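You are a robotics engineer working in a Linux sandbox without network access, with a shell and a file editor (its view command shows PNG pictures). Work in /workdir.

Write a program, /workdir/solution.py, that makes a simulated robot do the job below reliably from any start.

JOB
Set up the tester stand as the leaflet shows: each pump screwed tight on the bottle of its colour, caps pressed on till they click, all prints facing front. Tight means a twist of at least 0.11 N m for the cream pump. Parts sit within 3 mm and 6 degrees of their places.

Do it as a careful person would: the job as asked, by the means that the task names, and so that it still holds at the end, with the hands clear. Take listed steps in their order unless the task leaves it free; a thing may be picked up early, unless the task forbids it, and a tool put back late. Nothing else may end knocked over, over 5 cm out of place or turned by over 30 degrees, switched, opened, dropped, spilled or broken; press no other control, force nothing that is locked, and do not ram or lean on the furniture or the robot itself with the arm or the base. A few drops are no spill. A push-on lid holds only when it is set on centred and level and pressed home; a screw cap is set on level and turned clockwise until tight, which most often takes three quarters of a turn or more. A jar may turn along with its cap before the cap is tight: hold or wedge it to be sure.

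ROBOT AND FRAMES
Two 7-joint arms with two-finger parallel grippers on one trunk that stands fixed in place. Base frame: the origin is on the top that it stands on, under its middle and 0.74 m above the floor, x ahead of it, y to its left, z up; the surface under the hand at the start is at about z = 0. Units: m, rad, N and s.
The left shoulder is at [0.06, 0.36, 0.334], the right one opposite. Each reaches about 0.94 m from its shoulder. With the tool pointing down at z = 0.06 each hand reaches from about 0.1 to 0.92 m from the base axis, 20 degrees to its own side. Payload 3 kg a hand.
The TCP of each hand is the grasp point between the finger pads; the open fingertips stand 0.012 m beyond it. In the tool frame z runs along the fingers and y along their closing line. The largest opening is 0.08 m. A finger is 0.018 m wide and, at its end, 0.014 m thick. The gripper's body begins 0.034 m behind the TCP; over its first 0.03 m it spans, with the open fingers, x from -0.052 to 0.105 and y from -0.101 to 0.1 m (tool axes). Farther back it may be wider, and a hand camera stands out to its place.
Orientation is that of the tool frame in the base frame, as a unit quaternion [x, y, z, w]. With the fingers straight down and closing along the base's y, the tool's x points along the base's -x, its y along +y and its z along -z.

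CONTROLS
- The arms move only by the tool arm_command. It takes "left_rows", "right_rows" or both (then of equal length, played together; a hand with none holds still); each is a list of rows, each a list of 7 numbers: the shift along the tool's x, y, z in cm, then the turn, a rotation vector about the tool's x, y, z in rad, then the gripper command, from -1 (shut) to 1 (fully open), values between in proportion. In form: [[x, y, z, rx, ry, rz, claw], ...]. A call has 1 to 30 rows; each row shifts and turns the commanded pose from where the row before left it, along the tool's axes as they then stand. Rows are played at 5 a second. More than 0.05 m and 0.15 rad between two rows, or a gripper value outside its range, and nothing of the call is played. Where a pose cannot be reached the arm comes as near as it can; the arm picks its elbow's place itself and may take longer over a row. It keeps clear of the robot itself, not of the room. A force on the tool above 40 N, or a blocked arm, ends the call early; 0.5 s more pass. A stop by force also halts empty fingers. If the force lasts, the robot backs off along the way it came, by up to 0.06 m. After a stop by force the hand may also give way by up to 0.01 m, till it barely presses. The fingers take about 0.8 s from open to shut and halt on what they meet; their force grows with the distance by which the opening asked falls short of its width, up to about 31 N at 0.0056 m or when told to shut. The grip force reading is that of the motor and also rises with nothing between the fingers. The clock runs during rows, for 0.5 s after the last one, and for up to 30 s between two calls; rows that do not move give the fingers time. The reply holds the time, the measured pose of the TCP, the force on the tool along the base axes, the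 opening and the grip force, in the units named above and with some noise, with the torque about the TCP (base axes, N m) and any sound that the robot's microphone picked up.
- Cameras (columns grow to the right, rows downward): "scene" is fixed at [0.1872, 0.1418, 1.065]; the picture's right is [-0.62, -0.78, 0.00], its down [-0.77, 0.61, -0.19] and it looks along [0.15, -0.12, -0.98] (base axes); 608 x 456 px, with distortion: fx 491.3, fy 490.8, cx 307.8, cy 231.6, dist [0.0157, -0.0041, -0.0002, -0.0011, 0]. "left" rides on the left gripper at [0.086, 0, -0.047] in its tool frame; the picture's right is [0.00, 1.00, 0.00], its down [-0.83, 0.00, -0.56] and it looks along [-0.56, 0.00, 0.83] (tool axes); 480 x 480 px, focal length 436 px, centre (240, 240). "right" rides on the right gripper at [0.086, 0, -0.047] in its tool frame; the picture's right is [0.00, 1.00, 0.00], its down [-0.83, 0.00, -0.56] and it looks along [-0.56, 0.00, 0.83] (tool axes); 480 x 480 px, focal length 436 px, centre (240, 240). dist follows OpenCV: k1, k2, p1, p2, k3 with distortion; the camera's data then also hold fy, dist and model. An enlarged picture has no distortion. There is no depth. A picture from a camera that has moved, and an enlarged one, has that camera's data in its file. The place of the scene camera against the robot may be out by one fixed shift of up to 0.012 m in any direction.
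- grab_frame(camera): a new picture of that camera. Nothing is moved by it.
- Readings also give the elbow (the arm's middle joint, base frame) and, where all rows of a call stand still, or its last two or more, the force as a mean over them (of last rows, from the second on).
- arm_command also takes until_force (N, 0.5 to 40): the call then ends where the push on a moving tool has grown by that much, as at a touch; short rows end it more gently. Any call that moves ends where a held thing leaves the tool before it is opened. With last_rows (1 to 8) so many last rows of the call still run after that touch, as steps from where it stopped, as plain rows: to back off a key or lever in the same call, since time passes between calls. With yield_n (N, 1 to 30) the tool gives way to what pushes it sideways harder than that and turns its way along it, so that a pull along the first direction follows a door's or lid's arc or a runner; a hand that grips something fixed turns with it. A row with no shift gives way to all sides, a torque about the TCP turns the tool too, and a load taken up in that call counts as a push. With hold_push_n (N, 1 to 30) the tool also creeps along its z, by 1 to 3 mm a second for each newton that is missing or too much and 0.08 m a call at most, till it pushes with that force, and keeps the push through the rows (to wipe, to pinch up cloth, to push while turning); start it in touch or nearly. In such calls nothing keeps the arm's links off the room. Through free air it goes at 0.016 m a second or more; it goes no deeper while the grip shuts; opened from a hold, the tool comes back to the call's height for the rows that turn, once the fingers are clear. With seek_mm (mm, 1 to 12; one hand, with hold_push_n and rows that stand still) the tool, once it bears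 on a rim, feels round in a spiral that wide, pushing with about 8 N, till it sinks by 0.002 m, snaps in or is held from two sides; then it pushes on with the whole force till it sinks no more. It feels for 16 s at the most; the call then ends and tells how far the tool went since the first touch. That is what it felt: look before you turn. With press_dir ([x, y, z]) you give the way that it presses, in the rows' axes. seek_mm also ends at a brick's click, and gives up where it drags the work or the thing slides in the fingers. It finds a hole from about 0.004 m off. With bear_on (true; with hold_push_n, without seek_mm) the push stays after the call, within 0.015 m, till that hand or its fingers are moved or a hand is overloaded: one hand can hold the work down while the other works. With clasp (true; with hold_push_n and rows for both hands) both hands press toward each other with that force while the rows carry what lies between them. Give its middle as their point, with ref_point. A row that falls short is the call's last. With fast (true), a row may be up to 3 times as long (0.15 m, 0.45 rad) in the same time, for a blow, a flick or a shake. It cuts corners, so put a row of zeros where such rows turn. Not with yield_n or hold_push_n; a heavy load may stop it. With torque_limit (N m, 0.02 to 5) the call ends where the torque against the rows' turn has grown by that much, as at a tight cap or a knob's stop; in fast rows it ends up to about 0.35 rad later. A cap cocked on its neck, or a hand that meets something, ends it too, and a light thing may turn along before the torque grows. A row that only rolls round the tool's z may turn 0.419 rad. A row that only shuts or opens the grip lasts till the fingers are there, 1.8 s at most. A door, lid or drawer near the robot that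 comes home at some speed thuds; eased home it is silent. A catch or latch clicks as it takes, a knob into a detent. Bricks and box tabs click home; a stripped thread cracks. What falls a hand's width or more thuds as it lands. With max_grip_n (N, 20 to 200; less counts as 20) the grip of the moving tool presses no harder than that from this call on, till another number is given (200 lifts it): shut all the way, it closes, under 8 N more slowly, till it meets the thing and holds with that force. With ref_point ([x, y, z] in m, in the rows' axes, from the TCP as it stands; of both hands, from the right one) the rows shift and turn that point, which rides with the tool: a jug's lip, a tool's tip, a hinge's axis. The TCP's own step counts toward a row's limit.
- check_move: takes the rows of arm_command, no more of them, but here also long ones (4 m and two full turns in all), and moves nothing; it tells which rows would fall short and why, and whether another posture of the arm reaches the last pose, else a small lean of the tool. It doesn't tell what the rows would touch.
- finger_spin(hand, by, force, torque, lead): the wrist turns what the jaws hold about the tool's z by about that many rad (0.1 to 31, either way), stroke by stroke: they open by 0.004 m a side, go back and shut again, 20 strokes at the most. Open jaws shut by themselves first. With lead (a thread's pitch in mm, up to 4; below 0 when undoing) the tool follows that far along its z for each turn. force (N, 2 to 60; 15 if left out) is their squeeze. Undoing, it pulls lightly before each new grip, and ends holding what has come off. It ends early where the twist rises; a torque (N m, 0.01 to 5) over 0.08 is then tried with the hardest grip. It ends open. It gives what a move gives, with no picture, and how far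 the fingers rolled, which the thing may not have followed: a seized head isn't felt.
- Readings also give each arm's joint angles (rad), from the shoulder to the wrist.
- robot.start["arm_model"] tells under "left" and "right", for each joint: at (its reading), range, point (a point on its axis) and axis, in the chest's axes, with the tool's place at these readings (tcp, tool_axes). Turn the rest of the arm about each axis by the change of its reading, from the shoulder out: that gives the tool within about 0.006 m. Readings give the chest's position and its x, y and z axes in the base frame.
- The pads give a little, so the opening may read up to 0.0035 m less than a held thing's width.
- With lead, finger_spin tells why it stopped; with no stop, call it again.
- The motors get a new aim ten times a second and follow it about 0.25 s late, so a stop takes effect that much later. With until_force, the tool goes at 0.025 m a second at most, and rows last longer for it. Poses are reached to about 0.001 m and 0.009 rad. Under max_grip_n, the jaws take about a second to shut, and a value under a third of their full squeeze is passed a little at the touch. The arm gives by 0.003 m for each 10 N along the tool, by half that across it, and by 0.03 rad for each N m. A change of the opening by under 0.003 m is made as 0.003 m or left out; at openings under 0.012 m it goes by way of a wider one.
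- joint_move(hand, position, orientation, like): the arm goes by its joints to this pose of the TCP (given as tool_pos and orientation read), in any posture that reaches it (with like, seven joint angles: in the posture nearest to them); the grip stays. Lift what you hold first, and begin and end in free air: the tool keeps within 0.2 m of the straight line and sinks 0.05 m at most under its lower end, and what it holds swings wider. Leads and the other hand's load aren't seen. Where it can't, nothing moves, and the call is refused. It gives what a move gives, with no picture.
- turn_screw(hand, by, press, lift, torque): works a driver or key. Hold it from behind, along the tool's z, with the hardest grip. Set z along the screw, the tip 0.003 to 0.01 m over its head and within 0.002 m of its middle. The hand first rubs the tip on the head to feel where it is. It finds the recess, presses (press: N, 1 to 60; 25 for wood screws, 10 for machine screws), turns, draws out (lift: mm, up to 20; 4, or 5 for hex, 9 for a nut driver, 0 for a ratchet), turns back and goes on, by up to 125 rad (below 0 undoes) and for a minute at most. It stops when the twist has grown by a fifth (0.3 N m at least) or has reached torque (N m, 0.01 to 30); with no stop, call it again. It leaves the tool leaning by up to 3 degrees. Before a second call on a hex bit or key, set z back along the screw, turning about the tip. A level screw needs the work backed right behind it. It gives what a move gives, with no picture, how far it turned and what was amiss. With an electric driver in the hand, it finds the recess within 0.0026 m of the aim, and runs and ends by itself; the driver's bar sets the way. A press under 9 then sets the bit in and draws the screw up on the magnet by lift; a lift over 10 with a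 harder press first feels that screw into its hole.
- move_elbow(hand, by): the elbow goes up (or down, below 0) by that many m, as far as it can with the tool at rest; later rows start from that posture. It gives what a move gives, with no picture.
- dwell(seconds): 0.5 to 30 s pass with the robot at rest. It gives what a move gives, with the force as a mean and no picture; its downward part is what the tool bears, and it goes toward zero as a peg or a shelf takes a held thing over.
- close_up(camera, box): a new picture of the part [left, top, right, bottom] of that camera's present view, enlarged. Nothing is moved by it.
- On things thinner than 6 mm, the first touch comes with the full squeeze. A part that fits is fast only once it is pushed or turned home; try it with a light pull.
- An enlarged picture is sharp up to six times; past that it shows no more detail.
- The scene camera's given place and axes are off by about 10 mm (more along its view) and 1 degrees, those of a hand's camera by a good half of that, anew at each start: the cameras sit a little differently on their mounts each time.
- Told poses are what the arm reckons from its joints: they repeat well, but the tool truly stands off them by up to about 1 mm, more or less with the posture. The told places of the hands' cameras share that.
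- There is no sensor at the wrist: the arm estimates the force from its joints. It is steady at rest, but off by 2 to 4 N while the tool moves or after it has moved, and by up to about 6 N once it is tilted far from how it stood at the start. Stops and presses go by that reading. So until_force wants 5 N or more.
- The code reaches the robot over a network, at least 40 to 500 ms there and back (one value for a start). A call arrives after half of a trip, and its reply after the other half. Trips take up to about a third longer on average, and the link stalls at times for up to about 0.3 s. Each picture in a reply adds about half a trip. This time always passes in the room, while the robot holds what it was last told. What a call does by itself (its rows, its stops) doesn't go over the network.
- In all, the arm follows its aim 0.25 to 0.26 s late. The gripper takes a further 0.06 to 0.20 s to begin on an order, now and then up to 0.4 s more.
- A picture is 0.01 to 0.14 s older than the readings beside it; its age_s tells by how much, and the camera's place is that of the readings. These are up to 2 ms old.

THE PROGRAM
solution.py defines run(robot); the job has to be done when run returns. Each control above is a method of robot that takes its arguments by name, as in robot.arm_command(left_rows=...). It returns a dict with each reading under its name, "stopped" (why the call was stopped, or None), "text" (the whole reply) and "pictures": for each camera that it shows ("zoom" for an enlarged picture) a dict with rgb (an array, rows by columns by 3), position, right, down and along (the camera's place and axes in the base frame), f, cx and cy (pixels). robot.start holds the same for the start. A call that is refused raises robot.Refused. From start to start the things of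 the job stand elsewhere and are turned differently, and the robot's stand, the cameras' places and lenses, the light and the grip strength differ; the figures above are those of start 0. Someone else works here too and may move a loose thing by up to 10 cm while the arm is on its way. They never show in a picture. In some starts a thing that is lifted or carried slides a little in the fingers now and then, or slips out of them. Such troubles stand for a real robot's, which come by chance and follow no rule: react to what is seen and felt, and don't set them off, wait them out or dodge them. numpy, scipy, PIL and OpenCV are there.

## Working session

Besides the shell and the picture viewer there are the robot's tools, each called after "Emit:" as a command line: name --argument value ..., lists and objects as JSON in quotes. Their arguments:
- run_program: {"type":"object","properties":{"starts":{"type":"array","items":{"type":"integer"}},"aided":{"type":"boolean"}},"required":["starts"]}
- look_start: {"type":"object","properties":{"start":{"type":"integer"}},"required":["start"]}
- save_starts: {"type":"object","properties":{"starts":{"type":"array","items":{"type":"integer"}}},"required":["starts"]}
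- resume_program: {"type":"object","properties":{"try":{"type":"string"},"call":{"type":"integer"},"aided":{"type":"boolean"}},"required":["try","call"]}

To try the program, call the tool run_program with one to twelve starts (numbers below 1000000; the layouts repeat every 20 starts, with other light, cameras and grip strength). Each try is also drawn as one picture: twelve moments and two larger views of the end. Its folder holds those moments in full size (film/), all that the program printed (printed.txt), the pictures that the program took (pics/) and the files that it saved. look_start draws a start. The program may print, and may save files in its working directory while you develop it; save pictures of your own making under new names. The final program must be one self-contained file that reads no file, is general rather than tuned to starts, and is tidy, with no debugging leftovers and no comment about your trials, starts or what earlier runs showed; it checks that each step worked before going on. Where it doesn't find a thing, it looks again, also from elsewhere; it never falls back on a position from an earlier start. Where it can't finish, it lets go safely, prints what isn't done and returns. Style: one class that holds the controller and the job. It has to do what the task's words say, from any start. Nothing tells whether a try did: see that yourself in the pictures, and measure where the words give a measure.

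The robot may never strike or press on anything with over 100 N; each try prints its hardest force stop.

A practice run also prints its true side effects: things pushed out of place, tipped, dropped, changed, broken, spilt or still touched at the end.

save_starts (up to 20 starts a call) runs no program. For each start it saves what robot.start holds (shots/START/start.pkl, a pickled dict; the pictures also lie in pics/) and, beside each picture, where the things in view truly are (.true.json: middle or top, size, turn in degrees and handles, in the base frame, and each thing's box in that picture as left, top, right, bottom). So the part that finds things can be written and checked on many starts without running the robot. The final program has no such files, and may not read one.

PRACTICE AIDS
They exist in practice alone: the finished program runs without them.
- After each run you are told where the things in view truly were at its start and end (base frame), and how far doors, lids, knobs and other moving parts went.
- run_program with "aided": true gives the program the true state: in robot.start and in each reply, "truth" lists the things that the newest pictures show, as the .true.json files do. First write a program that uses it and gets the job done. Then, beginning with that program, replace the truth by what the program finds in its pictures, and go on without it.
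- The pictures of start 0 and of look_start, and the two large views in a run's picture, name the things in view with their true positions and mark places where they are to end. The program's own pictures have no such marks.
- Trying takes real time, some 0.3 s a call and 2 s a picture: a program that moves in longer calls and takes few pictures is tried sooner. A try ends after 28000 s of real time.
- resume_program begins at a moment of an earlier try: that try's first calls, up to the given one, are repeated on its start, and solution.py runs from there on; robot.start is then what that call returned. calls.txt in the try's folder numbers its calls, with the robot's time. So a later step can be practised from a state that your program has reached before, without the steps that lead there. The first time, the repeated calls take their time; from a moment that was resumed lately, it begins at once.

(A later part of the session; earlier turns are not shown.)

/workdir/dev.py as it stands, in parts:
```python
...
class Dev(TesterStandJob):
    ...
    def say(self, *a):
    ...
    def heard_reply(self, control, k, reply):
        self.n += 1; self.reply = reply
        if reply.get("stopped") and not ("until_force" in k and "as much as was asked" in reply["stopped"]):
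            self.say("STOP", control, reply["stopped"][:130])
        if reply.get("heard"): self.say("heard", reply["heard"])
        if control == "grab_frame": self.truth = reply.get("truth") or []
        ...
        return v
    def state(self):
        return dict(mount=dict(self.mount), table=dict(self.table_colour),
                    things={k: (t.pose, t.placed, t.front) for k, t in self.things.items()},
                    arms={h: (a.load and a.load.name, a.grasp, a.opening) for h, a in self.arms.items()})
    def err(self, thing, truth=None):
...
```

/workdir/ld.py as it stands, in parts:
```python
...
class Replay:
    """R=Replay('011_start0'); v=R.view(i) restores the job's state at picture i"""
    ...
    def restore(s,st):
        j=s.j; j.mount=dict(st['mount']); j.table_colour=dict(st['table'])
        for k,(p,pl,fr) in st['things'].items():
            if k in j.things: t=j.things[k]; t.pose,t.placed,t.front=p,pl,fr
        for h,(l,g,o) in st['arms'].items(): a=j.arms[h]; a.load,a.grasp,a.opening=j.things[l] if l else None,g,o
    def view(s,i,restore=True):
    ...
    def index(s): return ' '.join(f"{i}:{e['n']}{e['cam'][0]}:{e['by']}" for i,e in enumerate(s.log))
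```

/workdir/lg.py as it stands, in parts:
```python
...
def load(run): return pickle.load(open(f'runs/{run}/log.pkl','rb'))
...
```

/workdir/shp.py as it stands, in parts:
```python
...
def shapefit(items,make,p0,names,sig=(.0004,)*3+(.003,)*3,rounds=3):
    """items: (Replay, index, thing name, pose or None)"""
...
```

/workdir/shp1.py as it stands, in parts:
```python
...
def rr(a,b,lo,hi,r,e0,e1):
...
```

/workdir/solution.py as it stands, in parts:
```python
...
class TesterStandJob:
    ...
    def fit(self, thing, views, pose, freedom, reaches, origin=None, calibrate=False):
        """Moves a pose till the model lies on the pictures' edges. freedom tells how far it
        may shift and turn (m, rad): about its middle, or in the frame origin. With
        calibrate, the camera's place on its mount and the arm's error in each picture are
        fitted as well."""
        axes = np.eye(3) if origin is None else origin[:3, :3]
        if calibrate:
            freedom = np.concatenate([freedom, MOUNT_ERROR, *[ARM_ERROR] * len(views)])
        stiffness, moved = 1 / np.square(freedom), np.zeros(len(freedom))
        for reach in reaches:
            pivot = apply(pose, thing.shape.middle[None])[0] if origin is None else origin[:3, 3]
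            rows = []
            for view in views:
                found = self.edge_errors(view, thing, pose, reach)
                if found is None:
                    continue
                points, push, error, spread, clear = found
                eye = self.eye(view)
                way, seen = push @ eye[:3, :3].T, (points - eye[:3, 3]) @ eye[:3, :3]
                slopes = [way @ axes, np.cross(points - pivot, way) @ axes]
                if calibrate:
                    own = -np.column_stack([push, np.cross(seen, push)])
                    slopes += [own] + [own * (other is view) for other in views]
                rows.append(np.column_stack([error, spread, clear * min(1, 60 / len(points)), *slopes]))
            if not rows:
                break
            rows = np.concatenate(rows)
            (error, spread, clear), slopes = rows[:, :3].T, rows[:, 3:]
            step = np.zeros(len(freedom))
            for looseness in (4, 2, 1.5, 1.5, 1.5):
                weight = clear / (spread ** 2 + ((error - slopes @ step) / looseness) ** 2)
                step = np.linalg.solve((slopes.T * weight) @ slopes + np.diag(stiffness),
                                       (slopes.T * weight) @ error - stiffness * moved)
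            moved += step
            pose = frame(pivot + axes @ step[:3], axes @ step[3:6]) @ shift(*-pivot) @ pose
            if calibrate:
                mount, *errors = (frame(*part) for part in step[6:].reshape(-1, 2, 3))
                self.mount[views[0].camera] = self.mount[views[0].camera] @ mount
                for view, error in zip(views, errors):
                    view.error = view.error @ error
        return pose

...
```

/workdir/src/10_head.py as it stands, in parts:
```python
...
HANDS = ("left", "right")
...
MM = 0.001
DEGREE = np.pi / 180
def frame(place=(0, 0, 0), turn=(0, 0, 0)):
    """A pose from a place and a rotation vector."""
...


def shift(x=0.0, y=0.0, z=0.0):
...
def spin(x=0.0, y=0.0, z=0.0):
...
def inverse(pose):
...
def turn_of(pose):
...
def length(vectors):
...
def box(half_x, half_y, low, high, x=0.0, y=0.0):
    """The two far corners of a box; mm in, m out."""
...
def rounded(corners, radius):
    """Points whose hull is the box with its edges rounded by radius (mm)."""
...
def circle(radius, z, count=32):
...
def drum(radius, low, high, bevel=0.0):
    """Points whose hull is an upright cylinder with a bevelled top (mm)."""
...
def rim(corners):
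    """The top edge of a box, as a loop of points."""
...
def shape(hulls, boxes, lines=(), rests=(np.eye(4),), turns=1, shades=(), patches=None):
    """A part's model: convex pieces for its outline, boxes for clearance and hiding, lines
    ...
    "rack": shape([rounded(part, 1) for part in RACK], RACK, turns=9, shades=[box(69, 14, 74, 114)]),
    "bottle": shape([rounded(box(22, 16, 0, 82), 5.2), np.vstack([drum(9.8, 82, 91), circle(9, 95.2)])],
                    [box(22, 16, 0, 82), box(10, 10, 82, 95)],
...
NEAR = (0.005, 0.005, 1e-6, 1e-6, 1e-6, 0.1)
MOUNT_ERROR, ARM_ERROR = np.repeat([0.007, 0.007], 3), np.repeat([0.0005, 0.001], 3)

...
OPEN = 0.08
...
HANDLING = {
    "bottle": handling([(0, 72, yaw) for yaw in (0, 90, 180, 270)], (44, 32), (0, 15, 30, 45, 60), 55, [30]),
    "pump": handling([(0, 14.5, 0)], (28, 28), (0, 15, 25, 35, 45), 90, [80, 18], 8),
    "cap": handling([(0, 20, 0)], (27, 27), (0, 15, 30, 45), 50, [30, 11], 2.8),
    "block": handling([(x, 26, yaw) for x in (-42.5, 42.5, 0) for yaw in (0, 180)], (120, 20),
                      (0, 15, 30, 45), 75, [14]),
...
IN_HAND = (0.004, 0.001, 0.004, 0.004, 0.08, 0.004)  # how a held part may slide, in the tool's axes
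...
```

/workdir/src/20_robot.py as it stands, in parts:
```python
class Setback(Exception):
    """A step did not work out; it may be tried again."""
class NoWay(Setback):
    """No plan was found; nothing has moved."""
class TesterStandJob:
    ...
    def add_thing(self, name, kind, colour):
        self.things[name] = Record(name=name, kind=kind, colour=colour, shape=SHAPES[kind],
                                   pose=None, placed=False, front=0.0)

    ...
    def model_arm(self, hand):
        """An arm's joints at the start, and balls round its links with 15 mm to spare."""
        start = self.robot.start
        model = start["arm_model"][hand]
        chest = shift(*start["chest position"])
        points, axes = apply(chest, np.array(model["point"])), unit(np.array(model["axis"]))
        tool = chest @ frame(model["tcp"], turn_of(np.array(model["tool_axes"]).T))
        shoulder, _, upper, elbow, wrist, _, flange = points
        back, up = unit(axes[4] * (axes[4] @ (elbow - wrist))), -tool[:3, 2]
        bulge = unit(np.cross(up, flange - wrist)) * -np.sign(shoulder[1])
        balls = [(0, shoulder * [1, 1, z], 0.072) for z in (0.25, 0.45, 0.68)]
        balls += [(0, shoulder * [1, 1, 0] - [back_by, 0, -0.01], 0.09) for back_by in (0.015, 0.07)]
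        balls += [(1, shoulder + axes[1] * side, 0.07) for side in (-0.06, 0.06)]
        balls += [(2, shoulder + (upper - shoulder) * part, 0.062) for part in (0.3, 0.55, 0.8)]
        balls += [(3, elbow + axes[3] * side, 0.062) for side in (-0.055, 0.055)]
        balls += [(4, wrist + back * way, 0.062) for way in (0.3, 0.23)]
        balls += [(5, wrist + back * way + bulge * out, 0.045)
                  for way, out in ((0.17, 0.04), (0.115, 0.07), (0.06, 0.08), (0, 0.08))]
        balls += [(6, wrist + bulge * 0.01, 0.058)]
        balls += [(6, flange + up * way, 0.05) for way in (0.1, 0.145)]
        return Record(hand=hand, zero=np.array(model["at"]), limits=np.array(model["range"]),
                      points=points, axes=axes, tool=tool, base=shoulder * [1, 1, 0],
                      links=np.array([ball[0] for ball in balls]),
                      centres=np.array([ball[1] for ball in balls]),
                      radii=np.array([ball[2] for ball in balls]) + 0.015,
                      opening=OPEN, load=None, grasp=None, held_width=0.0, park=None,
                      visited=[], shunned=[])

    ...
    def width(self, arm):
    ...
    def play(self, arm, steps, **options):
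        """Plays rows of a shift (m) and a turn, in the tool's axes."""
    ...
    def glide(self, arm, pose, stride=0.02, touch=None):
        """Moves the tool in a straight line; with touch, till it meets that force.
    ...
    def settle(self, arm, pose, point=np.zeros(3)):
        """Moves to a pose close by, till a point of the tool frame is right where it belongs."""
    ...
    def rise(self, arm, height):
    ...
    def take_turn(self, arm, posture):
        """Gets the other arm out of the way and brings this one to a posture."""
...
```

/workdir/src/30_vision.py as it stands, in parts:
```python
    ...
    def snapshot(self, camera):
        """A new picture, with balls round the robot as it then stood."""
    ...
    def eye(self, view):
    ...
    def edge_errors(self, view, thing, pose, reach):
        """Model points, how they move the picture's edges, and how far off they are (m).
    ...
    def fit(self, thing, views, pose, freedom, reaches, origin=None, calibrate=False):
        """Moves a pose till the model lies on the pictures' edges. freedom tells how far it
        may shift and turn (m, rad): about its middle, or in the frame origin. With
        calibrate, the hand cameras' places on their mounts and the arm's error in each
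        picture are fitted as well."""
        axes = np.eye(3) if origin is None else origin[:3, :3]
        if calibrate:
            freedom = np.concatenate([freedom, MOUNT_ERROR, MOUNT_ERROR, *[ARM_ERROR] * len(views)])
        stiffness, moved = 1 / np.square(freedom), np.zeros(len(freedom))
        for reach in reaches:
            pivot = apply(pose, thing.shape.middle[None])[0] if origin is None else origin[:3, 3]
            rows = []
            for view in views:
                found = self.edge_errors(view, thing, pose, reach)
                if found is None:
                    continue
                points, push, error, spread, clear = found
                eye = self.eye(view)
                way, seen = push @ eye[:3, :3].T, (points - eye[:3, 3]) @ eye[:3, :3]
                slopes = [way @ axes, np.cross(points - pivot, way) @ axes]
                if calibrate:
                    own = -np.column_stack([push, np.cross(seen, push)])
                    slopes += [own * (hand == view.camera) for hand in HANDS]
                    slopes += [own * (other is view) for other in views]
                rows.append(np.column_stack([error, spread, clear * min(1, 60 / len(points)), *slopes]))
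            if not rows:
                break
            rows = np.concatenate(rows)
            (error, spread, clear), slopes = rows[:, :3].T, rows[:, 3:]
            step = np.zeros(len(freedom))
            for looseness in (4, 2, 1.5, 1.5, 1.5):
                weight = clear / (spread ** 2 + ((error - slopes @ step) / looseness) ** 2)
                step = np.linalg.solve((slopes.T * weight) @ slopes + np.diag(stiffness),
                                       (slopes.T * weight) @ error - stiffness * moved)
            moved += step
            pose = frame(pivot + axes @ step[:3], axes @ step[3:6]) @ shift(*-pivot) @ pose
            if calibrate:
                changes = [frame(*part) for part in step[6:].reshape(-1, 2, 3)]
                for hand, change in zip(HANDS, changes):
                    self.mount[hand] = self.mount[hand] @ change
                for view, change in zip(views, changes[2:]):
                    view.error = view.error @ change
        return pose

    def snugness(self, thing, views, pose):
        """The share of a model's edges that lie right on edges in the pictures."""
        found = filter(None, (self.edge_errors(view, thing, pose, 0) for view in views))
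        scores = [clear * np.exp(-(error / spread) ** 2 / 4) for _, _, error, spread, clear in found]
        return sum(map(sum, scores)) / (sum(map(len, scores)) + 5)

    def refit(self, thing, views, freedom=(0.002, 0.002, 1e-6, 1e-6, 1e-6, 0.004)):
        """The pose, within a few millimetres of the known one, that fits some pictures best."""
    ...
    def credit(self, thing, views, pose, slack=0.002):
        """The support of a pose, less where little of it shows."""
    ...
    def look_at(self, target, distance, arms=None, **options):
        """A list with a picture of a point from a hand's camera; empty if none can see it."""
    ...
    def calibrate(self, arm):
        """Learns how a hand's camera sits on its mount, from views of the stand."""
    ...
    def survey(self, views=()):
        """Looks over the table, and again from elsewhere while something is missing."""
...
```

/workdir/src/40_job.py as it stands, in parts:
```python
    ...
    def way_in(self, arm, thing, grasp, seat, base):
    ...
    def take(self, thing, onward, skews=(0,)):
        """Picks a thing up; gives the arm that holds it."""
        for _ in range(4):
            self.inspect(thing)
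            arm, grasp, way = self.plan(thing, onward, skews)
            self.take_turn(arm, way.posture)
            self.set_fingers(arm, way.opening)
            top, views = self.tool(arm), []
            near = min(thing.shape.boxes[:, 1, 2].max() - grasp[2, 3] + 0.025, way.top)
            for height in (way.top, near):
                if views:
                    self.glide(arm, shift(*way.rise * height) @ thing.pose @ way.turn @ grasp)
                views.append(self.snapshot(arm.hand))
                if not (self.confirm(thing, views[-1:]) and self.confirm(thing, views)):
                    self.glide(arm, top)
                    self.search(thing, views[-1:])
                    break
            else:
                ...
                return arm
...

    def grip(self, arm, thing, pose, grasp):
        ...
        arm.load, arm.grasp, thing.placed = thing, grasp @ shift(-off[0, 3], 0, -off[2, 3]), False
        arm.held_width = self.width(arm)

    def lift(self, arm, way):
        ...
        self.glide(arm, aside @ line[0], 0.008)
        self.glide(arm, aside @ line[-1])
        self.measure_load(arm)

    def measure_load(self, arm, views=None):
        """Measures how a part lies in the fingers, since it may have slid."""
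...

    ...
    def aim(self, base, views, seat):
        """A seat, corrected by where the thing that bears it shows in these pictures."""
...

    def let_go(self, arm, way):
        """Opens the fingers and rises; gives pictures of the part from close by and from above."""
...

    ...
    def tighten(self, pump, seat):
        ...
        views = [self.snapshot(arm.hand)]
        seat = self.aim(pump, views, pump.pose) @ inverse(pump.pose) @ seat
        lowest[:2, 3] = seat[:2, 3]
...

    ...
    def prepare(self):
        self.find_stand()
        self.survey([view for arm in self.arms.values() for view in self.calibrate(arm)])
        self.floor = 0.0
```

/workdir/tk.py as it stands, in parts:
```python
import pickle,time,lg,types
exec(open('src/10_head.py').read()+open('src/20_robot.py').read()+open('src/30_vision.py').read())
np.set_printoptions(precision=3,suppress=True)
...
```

```bash
cd /workdir && python - <<'EOF'
p='src/30_vision.py'; s=open(p).read()
s=s.replace('''        calibrate, the hand cameras' places on their mounts and the arm's error in each
        picture are fitted as well."""''','''        calibrate, the camera's place on its mount and the arm's error in each picture are
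        fitted as well."""''')
s=s.replace("[freedom, MOUNT_ERROR, MOUNT_ERROR, *[ARM_ERROR] * len(views)]","[freedom, MOUNT_ERROR, *[ARM_ERROR] * len(views)]")
s=s.replace("""slopes += [own * (hand == view.camera) for hand in HANDS]
                    slopes += [own * (other is view) for other in views]""","slopes += [own] + [own * (other is view) for other in views]")
s=s.replace('''                changes = [frame(*part) for part in step[6:].reshape(-1, 2, 3)]
                for hand, change in zip(HANDS, changes):
                    self.mount[hand] = self.mount[hand] @ change
                for view, change in zip(views, changes[2:]):
                    view.error = view.error @ change
''','''                mount, *errors = (frame(*part) for part in step[6:].reshape(-1, 2, 3))
                self.mount[views[0].camera] = self.mount[views[0].camera] @ mount
                for view, error in zip(views, errors):
                    view.error = view.error @ error
''')
open(p,'w').write(s)

p='src/40_job.py'; s=open(p).read()
a=s.index('    def measure_load('); b=s.index('    def let_go(')
s=s[:a]+'''    def check_hold(self, arm):
        if self.width(arm) < 0.9 * arm.held_width - 0.002:
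            thing, arm.load = arm.load, None
            thing.lost = True
            raise Setback(f"the {thing.name} slipped out of the fingers")

    def side_view(self, arm):
        """A list with the other hand's picture of the held part; empty if it cannot see it."""
        other, thing = self.other(arm), arm.load
        if self.active is other:
            return [self.snapshot(other.hand)]
        angles = np.array((0, 20, -20, 40, -40) if thing.kind == "card" else (35, -35, 55, -55)) * DEGREE
        across = np.arctan2(*self.tool(arm)[1::-1, 1])
        return self.look_at(thing.pose[:3, 3], 0.22 + thing.shape.size / 2, [other], leans=(65, 50), thing=thing,
                            headings=across + np.append(angles, angles + np.pi))

    def measure_slide(self, arm, views):
        """Finds how the held part lies in the fingers, wherever it has slid."""
        thing, tool, fits = arm.load, self.tool(arm), []
        reaches = (-0.004, -0.003, -0.002, 0, 0) if thing.kind == "card" else (0.008, 0.005, 0.003, -0.002, -0.001, 0, 0)
        for down, turn in product((0, 0.005, 0.01), np.arange(-4, 5) * 0.005 / thing.shape.size):
            pose = shift(z=-down) @ tool @ spin(y=turn) @ inverse(arm.grasp)
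            pose = self.fit(thing, views, pose, IN_HAND, reaches, tool)
            fits.append((self.credit(thing, views, pose) + self.snugness(thing, views, pose), pose))
        score, pose = max(fits, key=lambda fit: fit[0])
        if score < 0.6:
            raise Setback(f"the {thing.name} cannot be made out in the fingers")
        arm.grasp = arm.firm_grasp = inverse(pose) @ tool

    def measure_load(self, arm, base):
        """Measures the held part, and tells where this arm's camera sees the thing under it.
        That camera shows a slide but hardly its extent, and the card only edge-on: then the
        other hand looks from the side."""
        self.check_hold(arm)
        thing, tool, views = arm.load, self.tool(arm), [self.snapshot(arm.hand)]
        seen, firm = self.refit(base, views), tool @ inverse(arm.firm_grasp)
        pose = self.fit(thing, views, firm, (0.001, 0.001, 1e-6, 1e-6, 1e-6, 1e-6), (-0.002, -0.0015, -0.001, 0, 0))
        if thing.kind != "card" and length((pose - firm)[:3, 3]) < 0.0016 and self.snugness(thing, views, pose) > 0.45:
            arm.grasp = inverse(pose) @ tool
        else:
            for view in self.side_view(arm):
                view.error = inverse(self.eye(view)) @ seen @ inverse(self.refit(base, [view])) @ self.eye(view)
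                views.append(view)
            self.measure_slide(arm, views)
        thing.pose = self.tool(arm) @ inverse(arm.grasp)
        return seen

    def hover(self, arm, seat, base):
        """Brings the held part down to just over its seat, measuring on the way. Gives the
        way taken and the seat as this arm has to aim at it."""
        thing = arm.load
        for _ in range(4):
            way, planned = self.way_in(arm, thing, arm.grasp, seat, base), arm.grasp
            if not way:
                raise NoWay(f"the {thing.name} cannot be set in as it lies in the fingers")
            self.take_turn(arm, way.posture)
            target = seat @ way.turn
            for height in (way.top, *HANDLING[thing.kind].stages):
                self.glide(arm, shift(z=height) @ target @ arm.grasp, 0.012)
                seen = self.measure_load(arm, base) @ inverse(base.pose) @ seat
                target = shift(*(seen - seat)[:3, 3]) @ seat @ way.turn
                slide = inverse(planned) @ arm.grasp
                if length(slide[:3, 3]) > 0.004 or length(turn_of(slide)) > 0.05:
                    self.rise(arm, way.top - height)
                    break
            else:
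                self.settle(arm, shift(z=height) @ target @ arm.grasp, inverse(arm.grasp)[:3, 3])
                return way, target
        raise Setback(f"the {thing.name} keeps sliding in the fingers")

    def set_in(self, arm, seat, base):
        """Lowers the held part till it rests in its seat; it feels its way if it meets a rim."""
        thing, rests_at = arm.load, HANDLING[arm.load.kind].rests_at
        way, target = self.hover(arm, seat, base)
        self.glide(arm, shift(z=rests_at - 0.002 if rests_at else 0) @ target @ arm.grasp, 0.002, touch=8)
        if thing.pose[2, 3] - seat[2, 3] - rests_at > 0.002:
            self.play(arm, [np.zeros(6)] * 3, hold_push_n=8, seek_mm=4, press_dir=(-self.tool(arm)[2, :3]).tolist())
        short = thing.pose[2, 3] - seat[2, 3] - rests_at
        if short > 0.0025:
            self.glide(arm, shift(z=way.top) @ target @ arm.grasp, 0.012)
            raise Setback(f"the {thing.name} stopped {short / MM:.0f} mm short of its seat")
        return way

'''+s[b:]
s=s.replace('''        self.glide(arm, aside @ line[-1])
        self.measure_load(arm)
''','''        self.glide(arm, aside @ line[-1])
        self.check_hold(arm)
''')
s=s.replace("arm.held_width = self.width(arm)","arm.held_width, arm.firm_grasp = self.width(arm), arm.grasp")
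s=s.replace("        self.take_turn(arm, way.posture)\n        self.measure_load(arm)\n","        self.take_turn(arm, way.posture)\n        self.measure_load(arm, self.stand)\n")
s=s.replace("seat = self.aim(pump, views, pump.pose) @ inverse(pump.pose) @ seat","seat = self.refit(pump, views) @ inverse(pump.pose) @ seat")
s=s.replace('''        self.survey([view for arm in self.arms.values() for view in self.calibrate(arm)])''','''        arms = sorted(self.arms.values(), key=lambda arm: -length(arm.base - self.stand.pose[:3, 3]))
        self.survey([view for arm in arms for view in self.calibrate(arm)])''')
open(p,'w').write(s)
p='src/20_robot.py'; s=open(p).read()
s=s.replace("opening=OPEN, load=None, grasp=None, held_width=0.0, park=None,","opening=OPEN, load=None, grasp=None, firm_grasp=None, held_width=0.0, park=None,")
s=s.replace("pose=None, placed=False, front=0.0)","pose=None, placed=False, lost=False, front=0.0)")
open(p,'w').write(s)
p='dev.py'; s=open(p).read()
s=s.replace('''    def state(self):''','''    def measure_load(self, arm, base):
        firm = arm.firm_grasp; th = arm.load
        seen = super().measure_load(arm, base); d = inverse(firm) @ arm.grasp
        self.say("   load", len(self.log) - 1, th.name, "SLID" if firm is not arm.firm_grasp else "", (d[:3, 3] / MM).round(1), (turn_of(d) / DEGREE).round(1), self.err(th), "base", ((seen - base.pose)[:2, 3] / MM).round(1))
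        return seen
    def state(self):''')
s=s.replace('''        if reply.get("heard")''','''        if "seek_mm" in k: self.say("SEEK", reply["text"][:400].replace("\\n", " | "))
        if reply.get("heard")''')
open(p,'w').write(s)
p='ld.py'; s=open(p).read()
s=s.replace("a.load,a.grasp,a.opening=j.things[l] if l else None,g,o","a.load,a.grasp,a.opening=j.things[l] if l else None,g,o; a.firm_grasp=g")
open(p,'w').write(s)
EOF
cat > t11.py <<'EOF'
# H0 fit and base refit on the logged hovers
from ld import *
for run in sys.argv[1:]:
    R=Replay(run); j=R.j
    for i,e in enumerate(R.log):
        if e['by'].split('<')[0] in('watch','measure_load'):
            v=R.view(i); a=j.arms[e['cam']]; th=a.load
            if not th: continue
            firm=j.tool(a)@inverse(a.grasp); th.pose=firm
            p=j.fit(th,[v],firm,(0.001,0.001,1e-6,1e-6,1e-6,1e-6),(-0.002,-0.0015,-0.001,0,0))
            s=f"{run[4:]} {i} {th.name} {((p-firm)[:3,3]@j.tool(a)[:3,:3]/MM).round(1)} snug {j.snugness(th,[v],p):.2f} cr {j.credit(th,[v],p):.2f}"
            if th.kind in('pump','cap') and e['by'].startswith('watch'):
                base=min((t for t in j.things.values() if t.placed and t.kind=={'pump':'bottle','cap':'pump'}[th.kind]),key=lambda t:length((t.pose-firm)[:2,3]))
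                base.pose=j.refit(base,[v]); s+=f" base {j.err(base,v.truth)[:22]} {j.snugness(base,[v],base.pose):.2f}"
            print(s)
EOF
python t11.py 015_start2 015_start5 015_start3
```

```text
start2 23 green bottle [-2.3 -0.1  0.6] snug 0.68 cr 0.89
start2 24 green bottle [-2.5 -0.3  0.7] snug 0.70 cr 0.83
start2 25 green bottle [-1.6 -0.2  0.4] snug 0.66 cr 0.74
start2 31 pink bottle [-2.1 -0.1  0. ] snug 0.68 cr 0.77
start2 32 pink bottle [-2.4 -0.1 -0. ] snug 0.68 cr 0.75
start2 33 pink bottle [-2.  -0.1  0. ] snug 0.74 cr 0.74
start2 38 orange bottle [-2.7 -0.   0. ] snug 0.70 cr 0.88
start2 39 orange bottle [-2.8  0.   0. ] snug 0.69 cr 0.77
start2 40 orange bottle [-2.1 -0.2  0. ] snug 0.77 cr 0.88
start2 45 green pump [-0.  -0.3 -0. ] snug 0.72 cr 0.84
start2 46 green pump [-0.4 -0.3 -0. ] snug 0.71 cr 0.85 base err [ 0.4 -0.3 -0.5] y 0.72
start2 47 green pump [ 0.3 -0.3 -0. ] snug 0.78 cr 0.85 base err [ 0.2  0.1 -0.5] y 0.73
start2 48 green pump [-0.2 -0.2  0. ] snug 0.63 cr 0.58 base err [-0.2  0.2 -0.5] y 0.76
start2 56 pink pump [ 0.2  0.  -0. ] snug 0.71 cr 0.81
start2 57 pink pump [ 0.2  0.2 -0. ] snug 0.77 cr 0.83 base err [-0.2  0.8 -0.5] y 0.76
start2 58 pink pump [ 0.3  0.1 -0. ] snug 0.77 cr 0.83 base err [-0.2  0.7 -0.5] y 0.76
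start2 59 pink pump [-0.1 -0.2 -0. ] snug 0.67 cr 0.52 base err [-0.3  0.  -0.5] y 0.81
start2 67 orange pump [ 0.4  0.1 -0. ] snug 0.80 cr 0.84
start2 68 orange pump [ 0.2  0.3 -0. ] snug 0.74 cr 0.83 base err [-0.1 -0.1 -0.5] y 0.85
start2 69 orange pump [0.3 0.4 0. ] snug 0.76 cr 0.83 base err [-0.3  0.1 -0.5] y 0.82
start2 70 orange pump [ 0.9 -0.2  0. ] snug 0.62 cr 0.57 base err [-0.3 -0.6 -0.5] y 0.87
start2 78 cap 1 [ 0.2 -0.1 -0. ] snug 0.72 cr 0.08
start2 79 cap 1 [ 0.2 -0.2 -0. ] snug 0.80 cr 0.10 base err [0.2 0.  0. ] tilt 0.77
start2 80 cap 1 [-0.1 -0.   0. ] snug 0.74 cr 0.10 base err [0.4 0.1 0. ] tilt 0.68
start2 81 cap 1 [ 0.6 -0.   0. ] snug 0.77 cr 0.12 base err [0.5 0.2 0. ] tilt 0.67
start2 86 cap 2 [-0.5  0.1 -0. ] snug 0.83 cr 0.13
start2 87 cap 2 [-0.5 -0.  -0. ] snug 0.85 cr 0.10 base err [-0.   0.5  0. ] t 0.71
start2 88 cap 2 [-0.4 -0.1  0. ] snug 0.85 cr 0.11 base err [0.1 0.3 0. ] tilt 0.63
start2 89 cap 2 [-0.1  0.2  0. ] snug 0.84 cr 0.13 base err [0.1 0.3 0. ] tilt 0.77
start2 94 cap 3 [-0.2 -0.2 -0. ] snug 0.90 cr 0.19
start2 95 cap 3 [-0.5  0.2  0. ] snug 0.85 cr 0.19 base err [-0.2  0.4  0. ] t 0.68
start2 96 cap 3 [-0.3  0.  -0. ] snug 0.84 cr 0.19 base err [-0.   0.2  0. ] t 0.59
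start2 97 cap 3 [0.1 0.1 0. ] snug 0.86 cr 0.20 base err [0.2 0.4 0. ] tilt 0.68
start2 102 block [-0.   0.3  0. ] snug 0.67 cr 0.89
start2 103 block [-0.   0.2  0.1] snug 0.67 cr 0.70
start2 104 block [0.  0.4 0.1] snug 0.54 cr 0.88
start2 110 card [ 0.4 -0.   0. ] snug 0.68 cr 0.63
start5 22 green bottle [-2.8  0.  -0. ] snug 0.69 cr 0.80
start5 23 green bottle [-2.5 -0.4  0. ] snug 0.70 cr 0.78
start5 24 green bottle [-2.9  0.1  0. ] snug 0.57 cr 0.72
start5 30 pink bottle [-2.7 -0.5 -0. ] snug 0.64 cr 0.88
start5 31 pink bottle [-2.2 -0.1 -0. ] snug 0.66 cr 0.87
start5 32 pink bottle [-2.4 -0.2  0. ] snug 0.82 cr 0.79
start5 37 orange bottle [-2.4  0.2  0. ] snug 0.66 cr 0.83
start5 38 orange bottle [-1.8 -0.1 -0. ] snug 0.71 cr 0.89
start5 39 orange bottle [-1.3 -0.2  0. ] snug 0.70 cr 0.79
start5 44 green pump [-0.3 -0.4  0. ] snug 0.68 cr 0.85
start5 45 green pump [-0.4 -0.4  0. ] snug 0.66 cr 0.85 base err [ 0.1  0.6 -0.5] y 0.73
start5 46 green pump [-0.3 -0.2  0. ] snug 0.66 cr 0.85 base err [ 0.1  0.5 -0.5] y 0.76
start5 47 green pump [-0.2 -0.2 -0. ] snug 0.65 cr 0.55 base err [-0.2  0.3 -0.5] y 0.75
start5 55 pink pump [-0.2 -0.4 -0. ] snug 0.72 cr 0.84
start5 56 pink pump [-0.3 -0.3  0. ] snug 0.67 cr 0.83 base err [-0.5  1.4 -0.5] y 0.83
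start5 57 pink pump [-0.1 -0.5 -0. ] snug 0.69 cr 0.84 base err [-0.3  1.1 -0.5] y 0.86
start5 58 pink pump [-0.2 -0.3 -0. ] snug 0.55 cr 0.58 base err [-0.4  1.1 -0.5] y 0.83
start5 66 orange pump [ 0.4 -0.1  0. ] snug 0.77 cr 0.85
start5 67 orange pump [ 0.2 -0.2  0. ] snug 0.78 cr 0.85 base err [ 0.5  1.2 -0.5] y 0.88
start5 68 orange pump [ 0.3 -0.1  0. ] snug 0.76 cr 0.85 base err [ 0.4  1.3 -0.5] y 0.87
start5 69 orange pump [ 0.6 -0.2  0. ] snug 0.69 cr 0.59 base err [ 0.5  0.7 -0.5] y 0.82
start3 23 green bottle [-1.3 -0.  -0. ] snug 0.54 cr 0.89
start3 24 green bottle [-1.3  0.1 -0. ] snug 0.49 cr 0.89
start3 25 green bottle [-0.8 -0.1 -0. ] snug 0.64 cr 0.89
start3 31 pink bottle [-1.5  0.   0.4] snug 0.54 cr 0.90
start3 32 pink bottle [-1.8  0.4  0.5] snug 0.67 cr 0.90
start3 33 pink bottle [-0.5 -0.2  0.1] snug 0.54 cr 0.90
```

```bash
cd /workdir && cat > shp3.py <<'EOF'
from shp1 import *
items=[]
for run in ('015_start2','015_start5','015_start3','015_start0'):
    R=Replay(run)
    for i,e in enumerate(R.log):
        l=e['state']['arms'][e['cam']][0] if e['cam']!='scene' else None
        if l and 'bottle' in l and e['by'].startswith('measure'):
            items+=[(R,i,l,None),(R,i-1,l,None),(R,i+1,l,None)]
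for mk,p0,nm in ((lambda r,e0,e1,hi,nr,nt:[rr(22,16,0,hi,r,e0,e1),drum(nr,82,nt,.5)],(5.5,5,5,82,9.1,95),'r e0 e1 hi nr nt'),
   (lambda g,r,e0,e1,hi,nr,nt:[rr(22+g,16+g,0,hi,r,e0,e1),drum(nr,82,nt,.5)],(0,5.5,5,5,82,9.1,95),'g r e0 e1 hi nr nt'),
   (lambda r,lo,hi,nr,nt:[rounded(box(22,16,lo,hi),r),drum(nr,82,nt,.5)],(5.5,0,82,9.1,95),'r lo hi nr nt')):
    p,D=shapefit(items,mk,p0,nm.split(),sig=(.0003,)*3+(.002,)*3,rounds=2)
EOF
time python shp3.py
```

```text
0 {'r': 7.06, 'e0': 4.38, 'e1': 7.16, 'hi': 83.29, 'nr': 9.67, 'nt': 94.14} med 0.6 meanD [-0.12  0.02  0.02 -0.17 -0.11 -0.04]
1 {'r': 5.73, 'e0': 1.72, 'e1': 6.06, 'hi': 82.38, 'nr': 9.74, 'nt': 94.32} med 0.36 meanD [-0.26 -0.1  -0.19 -1.78 -0.07 -1.1 ]
0 {'g': -0.37, 'r': 5.32, 'e0': 4.2, 'e1': 4.73, 'hi': 82.07, 'nr': 9.74, 'nt': 93.93} med 0.5 meanD [-0.09  0.03  0.   -0.29  0.11 -0.01]
1 {'g': -0.39, 'r': 5.22, 'e0': 4.08, 'e1': 5.45, 'hi': 82.54, 'nr': 9.65, 'nt': 93.98} med 0.35 meanD [-0.05  0.    0.12 -0.71 -0.49 -0.28]
0 {'r': 6.85, 'lo': -1.63, 'hi': 83.13, 'nr': 9.71, 'nt': 94.14} med 0.64 meanD [-0.09  0.03  0.   -0.13 -0.13  0.  ]
1 {'r': 5.49, 'lo': -3.02, 'hi': 81.58, 'nr': 9.53, 'nt': 94.28} med 0.34 meanD [-0.24 -0.05  0.15 -0.77 -0.17 -0.33]
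real	0m44.580s
user	0m51.396s
sys	0m0.324s
```

```bash
cd /workdir && python - <<'EOF'
p='src/10_head.py'; s=open(p).read()
s=s.replace("shape([rounded(box(22, 16, 0, 82), 5.2), np.vstack([drum(9.8, 82, 91), circle(9, 95.2)])],","shape([rounded(box(21.6, 15.6, -0.3, 82.3), 5), np.vstack([drum(9.8, 82, 92), circle(9, 95)])],")
s=s.replace("MOUNT_ERROR, ARM_ERROR =","EDGE_ERROR = 0.0003  # how far glints may move all edges of a thing in or out\nMOUNT_ERROR, ARM_ERROR =")
open(p,'w').write(s)
p='src/30_vision.py'; s=open(p).read()
s=s.replace("        stiffness, moved = 1 / np.square(freedom), np.zeros(len(freedom))\n","        stiffness, moved = 1 / np.square([*freedom, EDGE_ERROR]), np.zeros(len(freedom) + 1)\n")
s=s.replace("rows.append(np.column_stack([error, spread, clear * min(1, 60 / len(points)), *slopes]))","""weight = clear * min(1, 60 / len(points))
                rows.append(np.column_stack([error, spread, weight, *slopes, np.ones(len(points))]))""")
s=s.replace("step = np.zeros(len(freedom))\n","step = np.zeros(len(moved))\n")
s=s.replace("            moved += step\n","            moved[:-1] += step[:-1]\n")
s=s.replace("step[6:].reshape(-1, 2, 3)","step[6:-1].reshape(-1, 2, 3)")
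open(p,'w').write(s)
EOF
python t11.py 015_start2 015_start5 015_start3 015_start0 | grep -v cap
```

```text
start2 23 green bottle [ 0.4 -0.2 -0.1] snug 0.48 cr 0.89
start2 24 green bottle [ 0.6 -0.5 -0.2] snug 0.39 cr 0.89
start2 25 green bottle [ 0.9 -0.4 -0.3] snug 0.55 cr 0.89
start2 31 pink bottle [ 1.  -0.3  0. ] snug 0.28 cr 0.89
start2 32 pink bottle [ 0.1 -0.2 -0. ] snug 0.58 cr 0.88
start2 33 pink bottle [ 0.5 -0.2  0. ] snug 0.54 cr 0.89
start2 38 orange bottle [-0.2 -0.1  0. ] snug 0.50 cr 0.88
start2 39 orange bottle [ 0.4 -0.2 -0. ] snug 0.27 cr 0.89
start2 40 orange bottle [ 0.4 -0.3 -0. ] snug 0.58 cr 0.89
start2 45 green pump [-0.1 -0.3 -0. ] snug 0.72 cr 0.84
start2 46 green pump [-0.4 -0.3 -0. ] snug 0.71 cr 0.85 base err [ 0.3 -0.5 -0.5] y 0.59
start2 47 green pump [ 0.2 -0.3 -0. ] snug 0.79 cr 0.85 base err [ 0.2 -0.4 -0.5] y 0.62
start2 48 green pump [-0.2 -0.1  0. ] snug 0.63 cr 0.58 base err [ 1.9  0.3 -0.5] y 0.69
start2 56 pink pump [ 0.4  0.1 -0. ] snug 0.68 cr 0.81
start2 57 pink pump [ 0.2  0.2 -0. ] snug 0.77 cr 0.83 base err [-2.8  0.9 -0.5] y 0.45
start2 58 pink pump [ 0.3  0.1 -0. ] snug 0.77 cr 0.83 base err [ 0.3  0.8 -0.5] y 0.62
start2 59 pink pump [1.4 0.5 0. ] snug 0.27 cr 0.53 base err [-0.8  1.1 -0.5] y 0.66
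start2 67 orange pump [ 0.4  0.1 -0. ] snug 0.81 cr 0.84
start2 68 orange pump [ 0.1  0.3 -0. ] snug 0.73 cr 0.83 base err [-0.1 -0.2 -0.5] y 0.56
start2 69 orange pump [0.3 0.4 0. ] snug 0.76 cr 0.82 base err [ 0.4  0.  -0.5] y 0.54
start2 70 orange pump [ 0.7 -0.2  0. ] snug 0.56 cr 0.57 base err [-1.1 -1.6 -0.5] y 0.51
start2 102 block [-0.   0.3  0. ] snug 0.67 cr 0.89
start2 103 block [-0.   0.2  0.1] snug 0.67 cr 0.70
start2 104 block [0.  0.4 0.2] snug 0.54 cr 0.88
start2 110 card [0.1 0.  0. ] snug 0.64 cr 0.60
start5 22 green bottle [ 0.5 -0.   0. ] snug 0.21 cr 0.89
start5 23 green bottle [ 0.3 -0.4 -0. ] snug 0.43 cr 0.89
start5 24 green bottle [ 0.3 -0.   0. ] snug 0.29 cr 0.89
start5 30 pink bottle [-0.2 -0.5 -0. ] snug 0.71 cr 0.88
start5 31 pink bottle [-0.2 -0.1 -0. ] snug 0.85 cr 0.88
start5 32 pink bottle [-0.4 -0.2  0. ] snug 0.90 cr 0.88
start5 37 orange bottle [ 0.4  0.1 -0. ] snug 0.65 cr 0.87
start5 38 orange bottle [ 0.4 -0.1  0. ] snug 0.89 cr 0.89
start5 39 orange bottle [ 1.  -0.2 -0. ] snug 0.81 cr 0.88
start5 44 green pump [-0.4 -0.4  0. ] snug 0.66 cr 0.85
start5 45 green pump [ 0.  -0.5  0. ] snug 0.58 cr 0.86 base err [ 0.1  0.6 -0.5] y 0.73
start5 46 green pump [ 0.1 -0.3 -0. ] snug 0.61 cr 0.86 base err [ 0.2  0.5 -0.5] y 0.72
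start5 47 green pump [-0.  -0.1 -0. ] snug 0.65 cr 0.55 base err [ 0.9  0.3 -0.5] y 0.68
start5 55 pink pump [-0.  -0.4 -0. ] snug 0.71 cr 0.85
start5 56 pink pump [-0.2 -0.3  0. ] snug 0.67 cr 0.84 base err [-0.6  1.3 -0.5] y 0.56
start5 57 pink pump [-0.  -0.5 -0. ] snug 0.68 cr 0.84 base err [-1.8  1.5 -0.5] y 0.49
start5 58 pink pump [ 0.3 -0.5  0. ] snug 0.42 cr 0.56 base err [-0.6  3.8 -0.5] y 0.48
start5 66 orange pump [ 0.4 -0.1  0. ] snug 0.77 cr 0.85
start5 67 orange pump [ 0.1 -0.2  0. ] snug 0.78 cr 0.85 base err [ 0.6  1.  -0.5] y 0.52
start5 68 orange pump [ 0.3 -0.1  0. ] snug 0.76 cr 0.85 base err [ 0.4  1.  -0.5] y 0.48
start5 69 orange pump [ 0.5 -0.2  0. ] snug 0.68 cr 0.59 base err [ 0.9 -0.7 -0.5] y 0.75
start3 23 green bottle [-0.1 -0.  -0. ] snug 0.76 cr 0.89
start3 24 green bottle [-0.  0. -0.] snug 0.72 cr 0.89
start3 25 green bottle [ 0.1 -0.1  0. ] snug 0.86 cr 0.89
start3 31 pink bottle [-0.9  0.1  0.2] snug 0.80 cr 0.90
start3 32 pink bottle [-0.2  0.3  0. ] snug 0.83 cr 0.90
start3 33 pink bottle [-0.1 -0.1  0. ] snug 0.81 cr 0.90
start0 22 green bottle [ 0.5 -0.3 -0. ] snug 0.75 cr 0.87
start0 23 green bottle [0.5 0.  0. ] snug 0.78 cr 0.88
start0 24 green bottle [ 0.4 -0.  -0. ] snug 0.76 cr 0.87
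```

```bash
cd /workdir && python - <<'EOF'
p='src/10_head.py'; s=open(p).read()
s=s.replace("box(21.6, 15.6, -0.3, 82.3), 5)","box(21.9, 15.9, -0.3, 82.2), 5.2)")
open(p,'w').write(s)
p='src/30_vision.py'; s=open(p).read()
s=s.replace('''        found = filter(None, (self.edge_errors(view, thing, pose, 0) for view in views))
        scores = [clear * np.exp(-(error / spread) ** 2 / 4) for _, _, error, spread, clear in found]
        return''','''        scores = []
        for *_, error, spread, clear in filter(None, (self.edge_errors(view, thing, pose, 0) for view in views)):
            error = error - np.clip(np.median(error), -EDGE_ERROR, EDGE_ERROR)
            scores.append(clear * np.exp(-(error / spread) ** 2 / 4))
        return''')
open(p,'w').write(s)
EOF
python t11.py 015_start2 015_start5 015_start3 015_start0 | grep -v "cap\|block\|card"
```

```text
start2 23 green bottle [ 0.5 -0.2 -0.1] snug 0.39 cr 0.89
start2 24 green bottle [ 0.8 -0.6 -0.2] snug 0.33 cr 0.89
start2 25 green bottle [ 1.  -0.5 -0.3] snug 0.58 cr 0.89
start2 31 pink bottle [ 0.9 -0.1 -0. ] snug 0.42 cr 0.89
start2 32 pink bottle [ 0.3 -0.2  0. ] snug 0.49 cr 0.89
start2 33 pink bottle [ 0.6 -0.2 -0. ] snug 0.40 cr 0.89
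start2 38 orange bottle [ 0.  -0.1  0. ] snug 0.41 cr 0.88
start2 39 orange bottle [ 0.5 -0.1 -0. ] snug 0.21 cr 0.89
start2 40 orange bottle [ 0.6 -0.3 -0. ] snug 0.43 cr 0.89
start2 45 green pump [-0.1 -0.3 -0. ] snug 0.72 cr 0.84
start2 46 green pump [-0.4 -0.3 -0. ] snug 0.71 cr 0.85 base err [ 0.3 -0.1 -0.5] y 0.82
start2 47 green pump [ 0.2 -0.3 -0. ] snug 0.79 cr 0.85 base err [-0.   0.2 -0.5] y 0.85
start2 48 green pump [-0.2 -0.1  0. ] snug 0.63 cr 0.58 base err [-0.   0.1 -0.5] y 0.76
start2 56 pink pump [ 0.4  0.1 -0. ] snug 0.71 cr 0.81
start2 57 pink pump [ 0.2  0.2 -0. ] snug 0.77 cr 0.83 base err [-0.3  0.6 -0.5] y 0.90
start2 58 pink pump [ 0.3  0.1 -0. ] snug 0.77 cr 0.83 base err [-0.2  0.5 -0.5] y 0.90
start2 59 pink pump [1.4 0.5 0. ] snug 0.49 cr 0.53 base err [-0.3  0.6 -0.5] y 0.90
start2 67 orange pump [ 0.4  0.1 -0. ] snug 0.82 cr 0.84
start2 68 orange pump [ 0.1  0.3 -0. ] snug 0.73 cr 0.83 base err [-0.2 -0.2 -0.5] y 0.90
start2 69 orange pump [0.3 0.4 0. ] snug 0.76 cr 0.82 base err [-0.4 -0.  -0.5] y 0.90
start2 70 orange pump [ 0.7 -0.2  0. ] snug 0.63 cr 0.57 base err [-0.5 -0.7 -0.5] y 0.89
start5 22 green bottle [ 0.2 -0.3  0. ] snug 0.64 cr 0.89
start5 23 green bottle [ 0.4 -0.4 -0. ] snug 0.45 cr 0.89
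start5 24 green bottle [ 0.1 -0.3  0. ] snug 0.55 cr 0.89
start5 30 pink bottle [-0.1 -0.5 -0. ] snug 0.68 cr 0.89
start5 31 pink bottle [-0.1 -0.1 -0. ] snug 0.85 cr 0.89
start5 32 pink bottle [-0.3 -0.2  0. ] snug 0.89 cr 0.89
start5 37 orange bottle [ 0.5  0.1 -0. ] snug 0.60 cr 0.87
start5 38 orange bottle [ 0.4 -0.1  0. ] snug 0.89 cr 0.89
start5 39 orange bottle [ 1.1 -0.2 -0. ] snug 0.79 cr 0.89
start5 44 green pump [-0.4 -0.4  0. ] snug 0.66 cr 0.85
start5 45 green pump [ 0.  -0.5  0. ] snug 0.75 cr 0.86 base err [ 0.1  0.6 -0.5] y 0.74
start5 46 green pump [ 0.1 -0.3 -0. ] snug 0.73 cr 0.86 base err [ 0.1  0.5 -0.5] y 0.77
start5 47 green pump [-0.  -0.1 -0. ] snug 0.68 cr 0.55 base err [ 0.1  0.3 -0.5] y 0.77
start5 55 pink pump [-0.  -0.4 -0. ] snug 0.72 cr 0.85
start5 56 pink pump [-0.2 -0.3  0. ] snug 0.68 cr 0.84 base err [-0.4  1.3 -0.5] y 0.90
start5 57 pink pump [-0.  -0.5 -0. ] snug 0.69 cr 0.84 base err [-0.2  0.9 -0.5] y 0.90
start5 58 pink pump [ 0.3 -0.5  0. ] snug 0.64 cr 0.56 base err [-0.3  1.1 -0.5] y 0.89
start5 66 orange pump [ 0.4 -0.1  0. ] snug 0.77 cr 0.85
start5 67 orange pump [ 0.1 -0.2  0. ] snug 0.78 cr 0.85 base err [ 0.6  1.1 -0.5] y 0.93
start5 68 orange pump [ 0.3 -0.1  0. ] snug 0.76 cr 0.85 base err [ 0.4  1.1 -0.5] y 0.90
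start5 69 orange pump [ 0.5 -0.2  0. ] snug 0.68 cr 0.59 base err [ 0.6  0.5 -0.5] y 0.81
start3 23 green bottle [ 0. -0.  0.] snug 0.68 cr 0.89
start3 24 green bottle [0.  0.1 0. ] snug 0.76 cr 0.89
start3 25 green bottle [ 0.3 -0.1  0. ] snug 0.92 cr 0.89
start3 31 pink bottle [-0.7  0.1  0.2] snug 0.77 cr 0.90
start3 32 pink bottle [ 0.1  0.2 -0. ] snug 0.79 cr 0.90
start3 33 pink bottle [ 0.1 -0.1 -0. ] snug 0.83 cr 0.90
start0 22 green bottle [ 0.6 -0.3 -0. ] snug 0.62 cr 0.87
start0 23 green bottle [0.6 0.  0. ] snug 0.69 cr 0.88
start0 24 green bottle [ 0.6 -0.  -0. ] snug 0.67 cr 0.87
```

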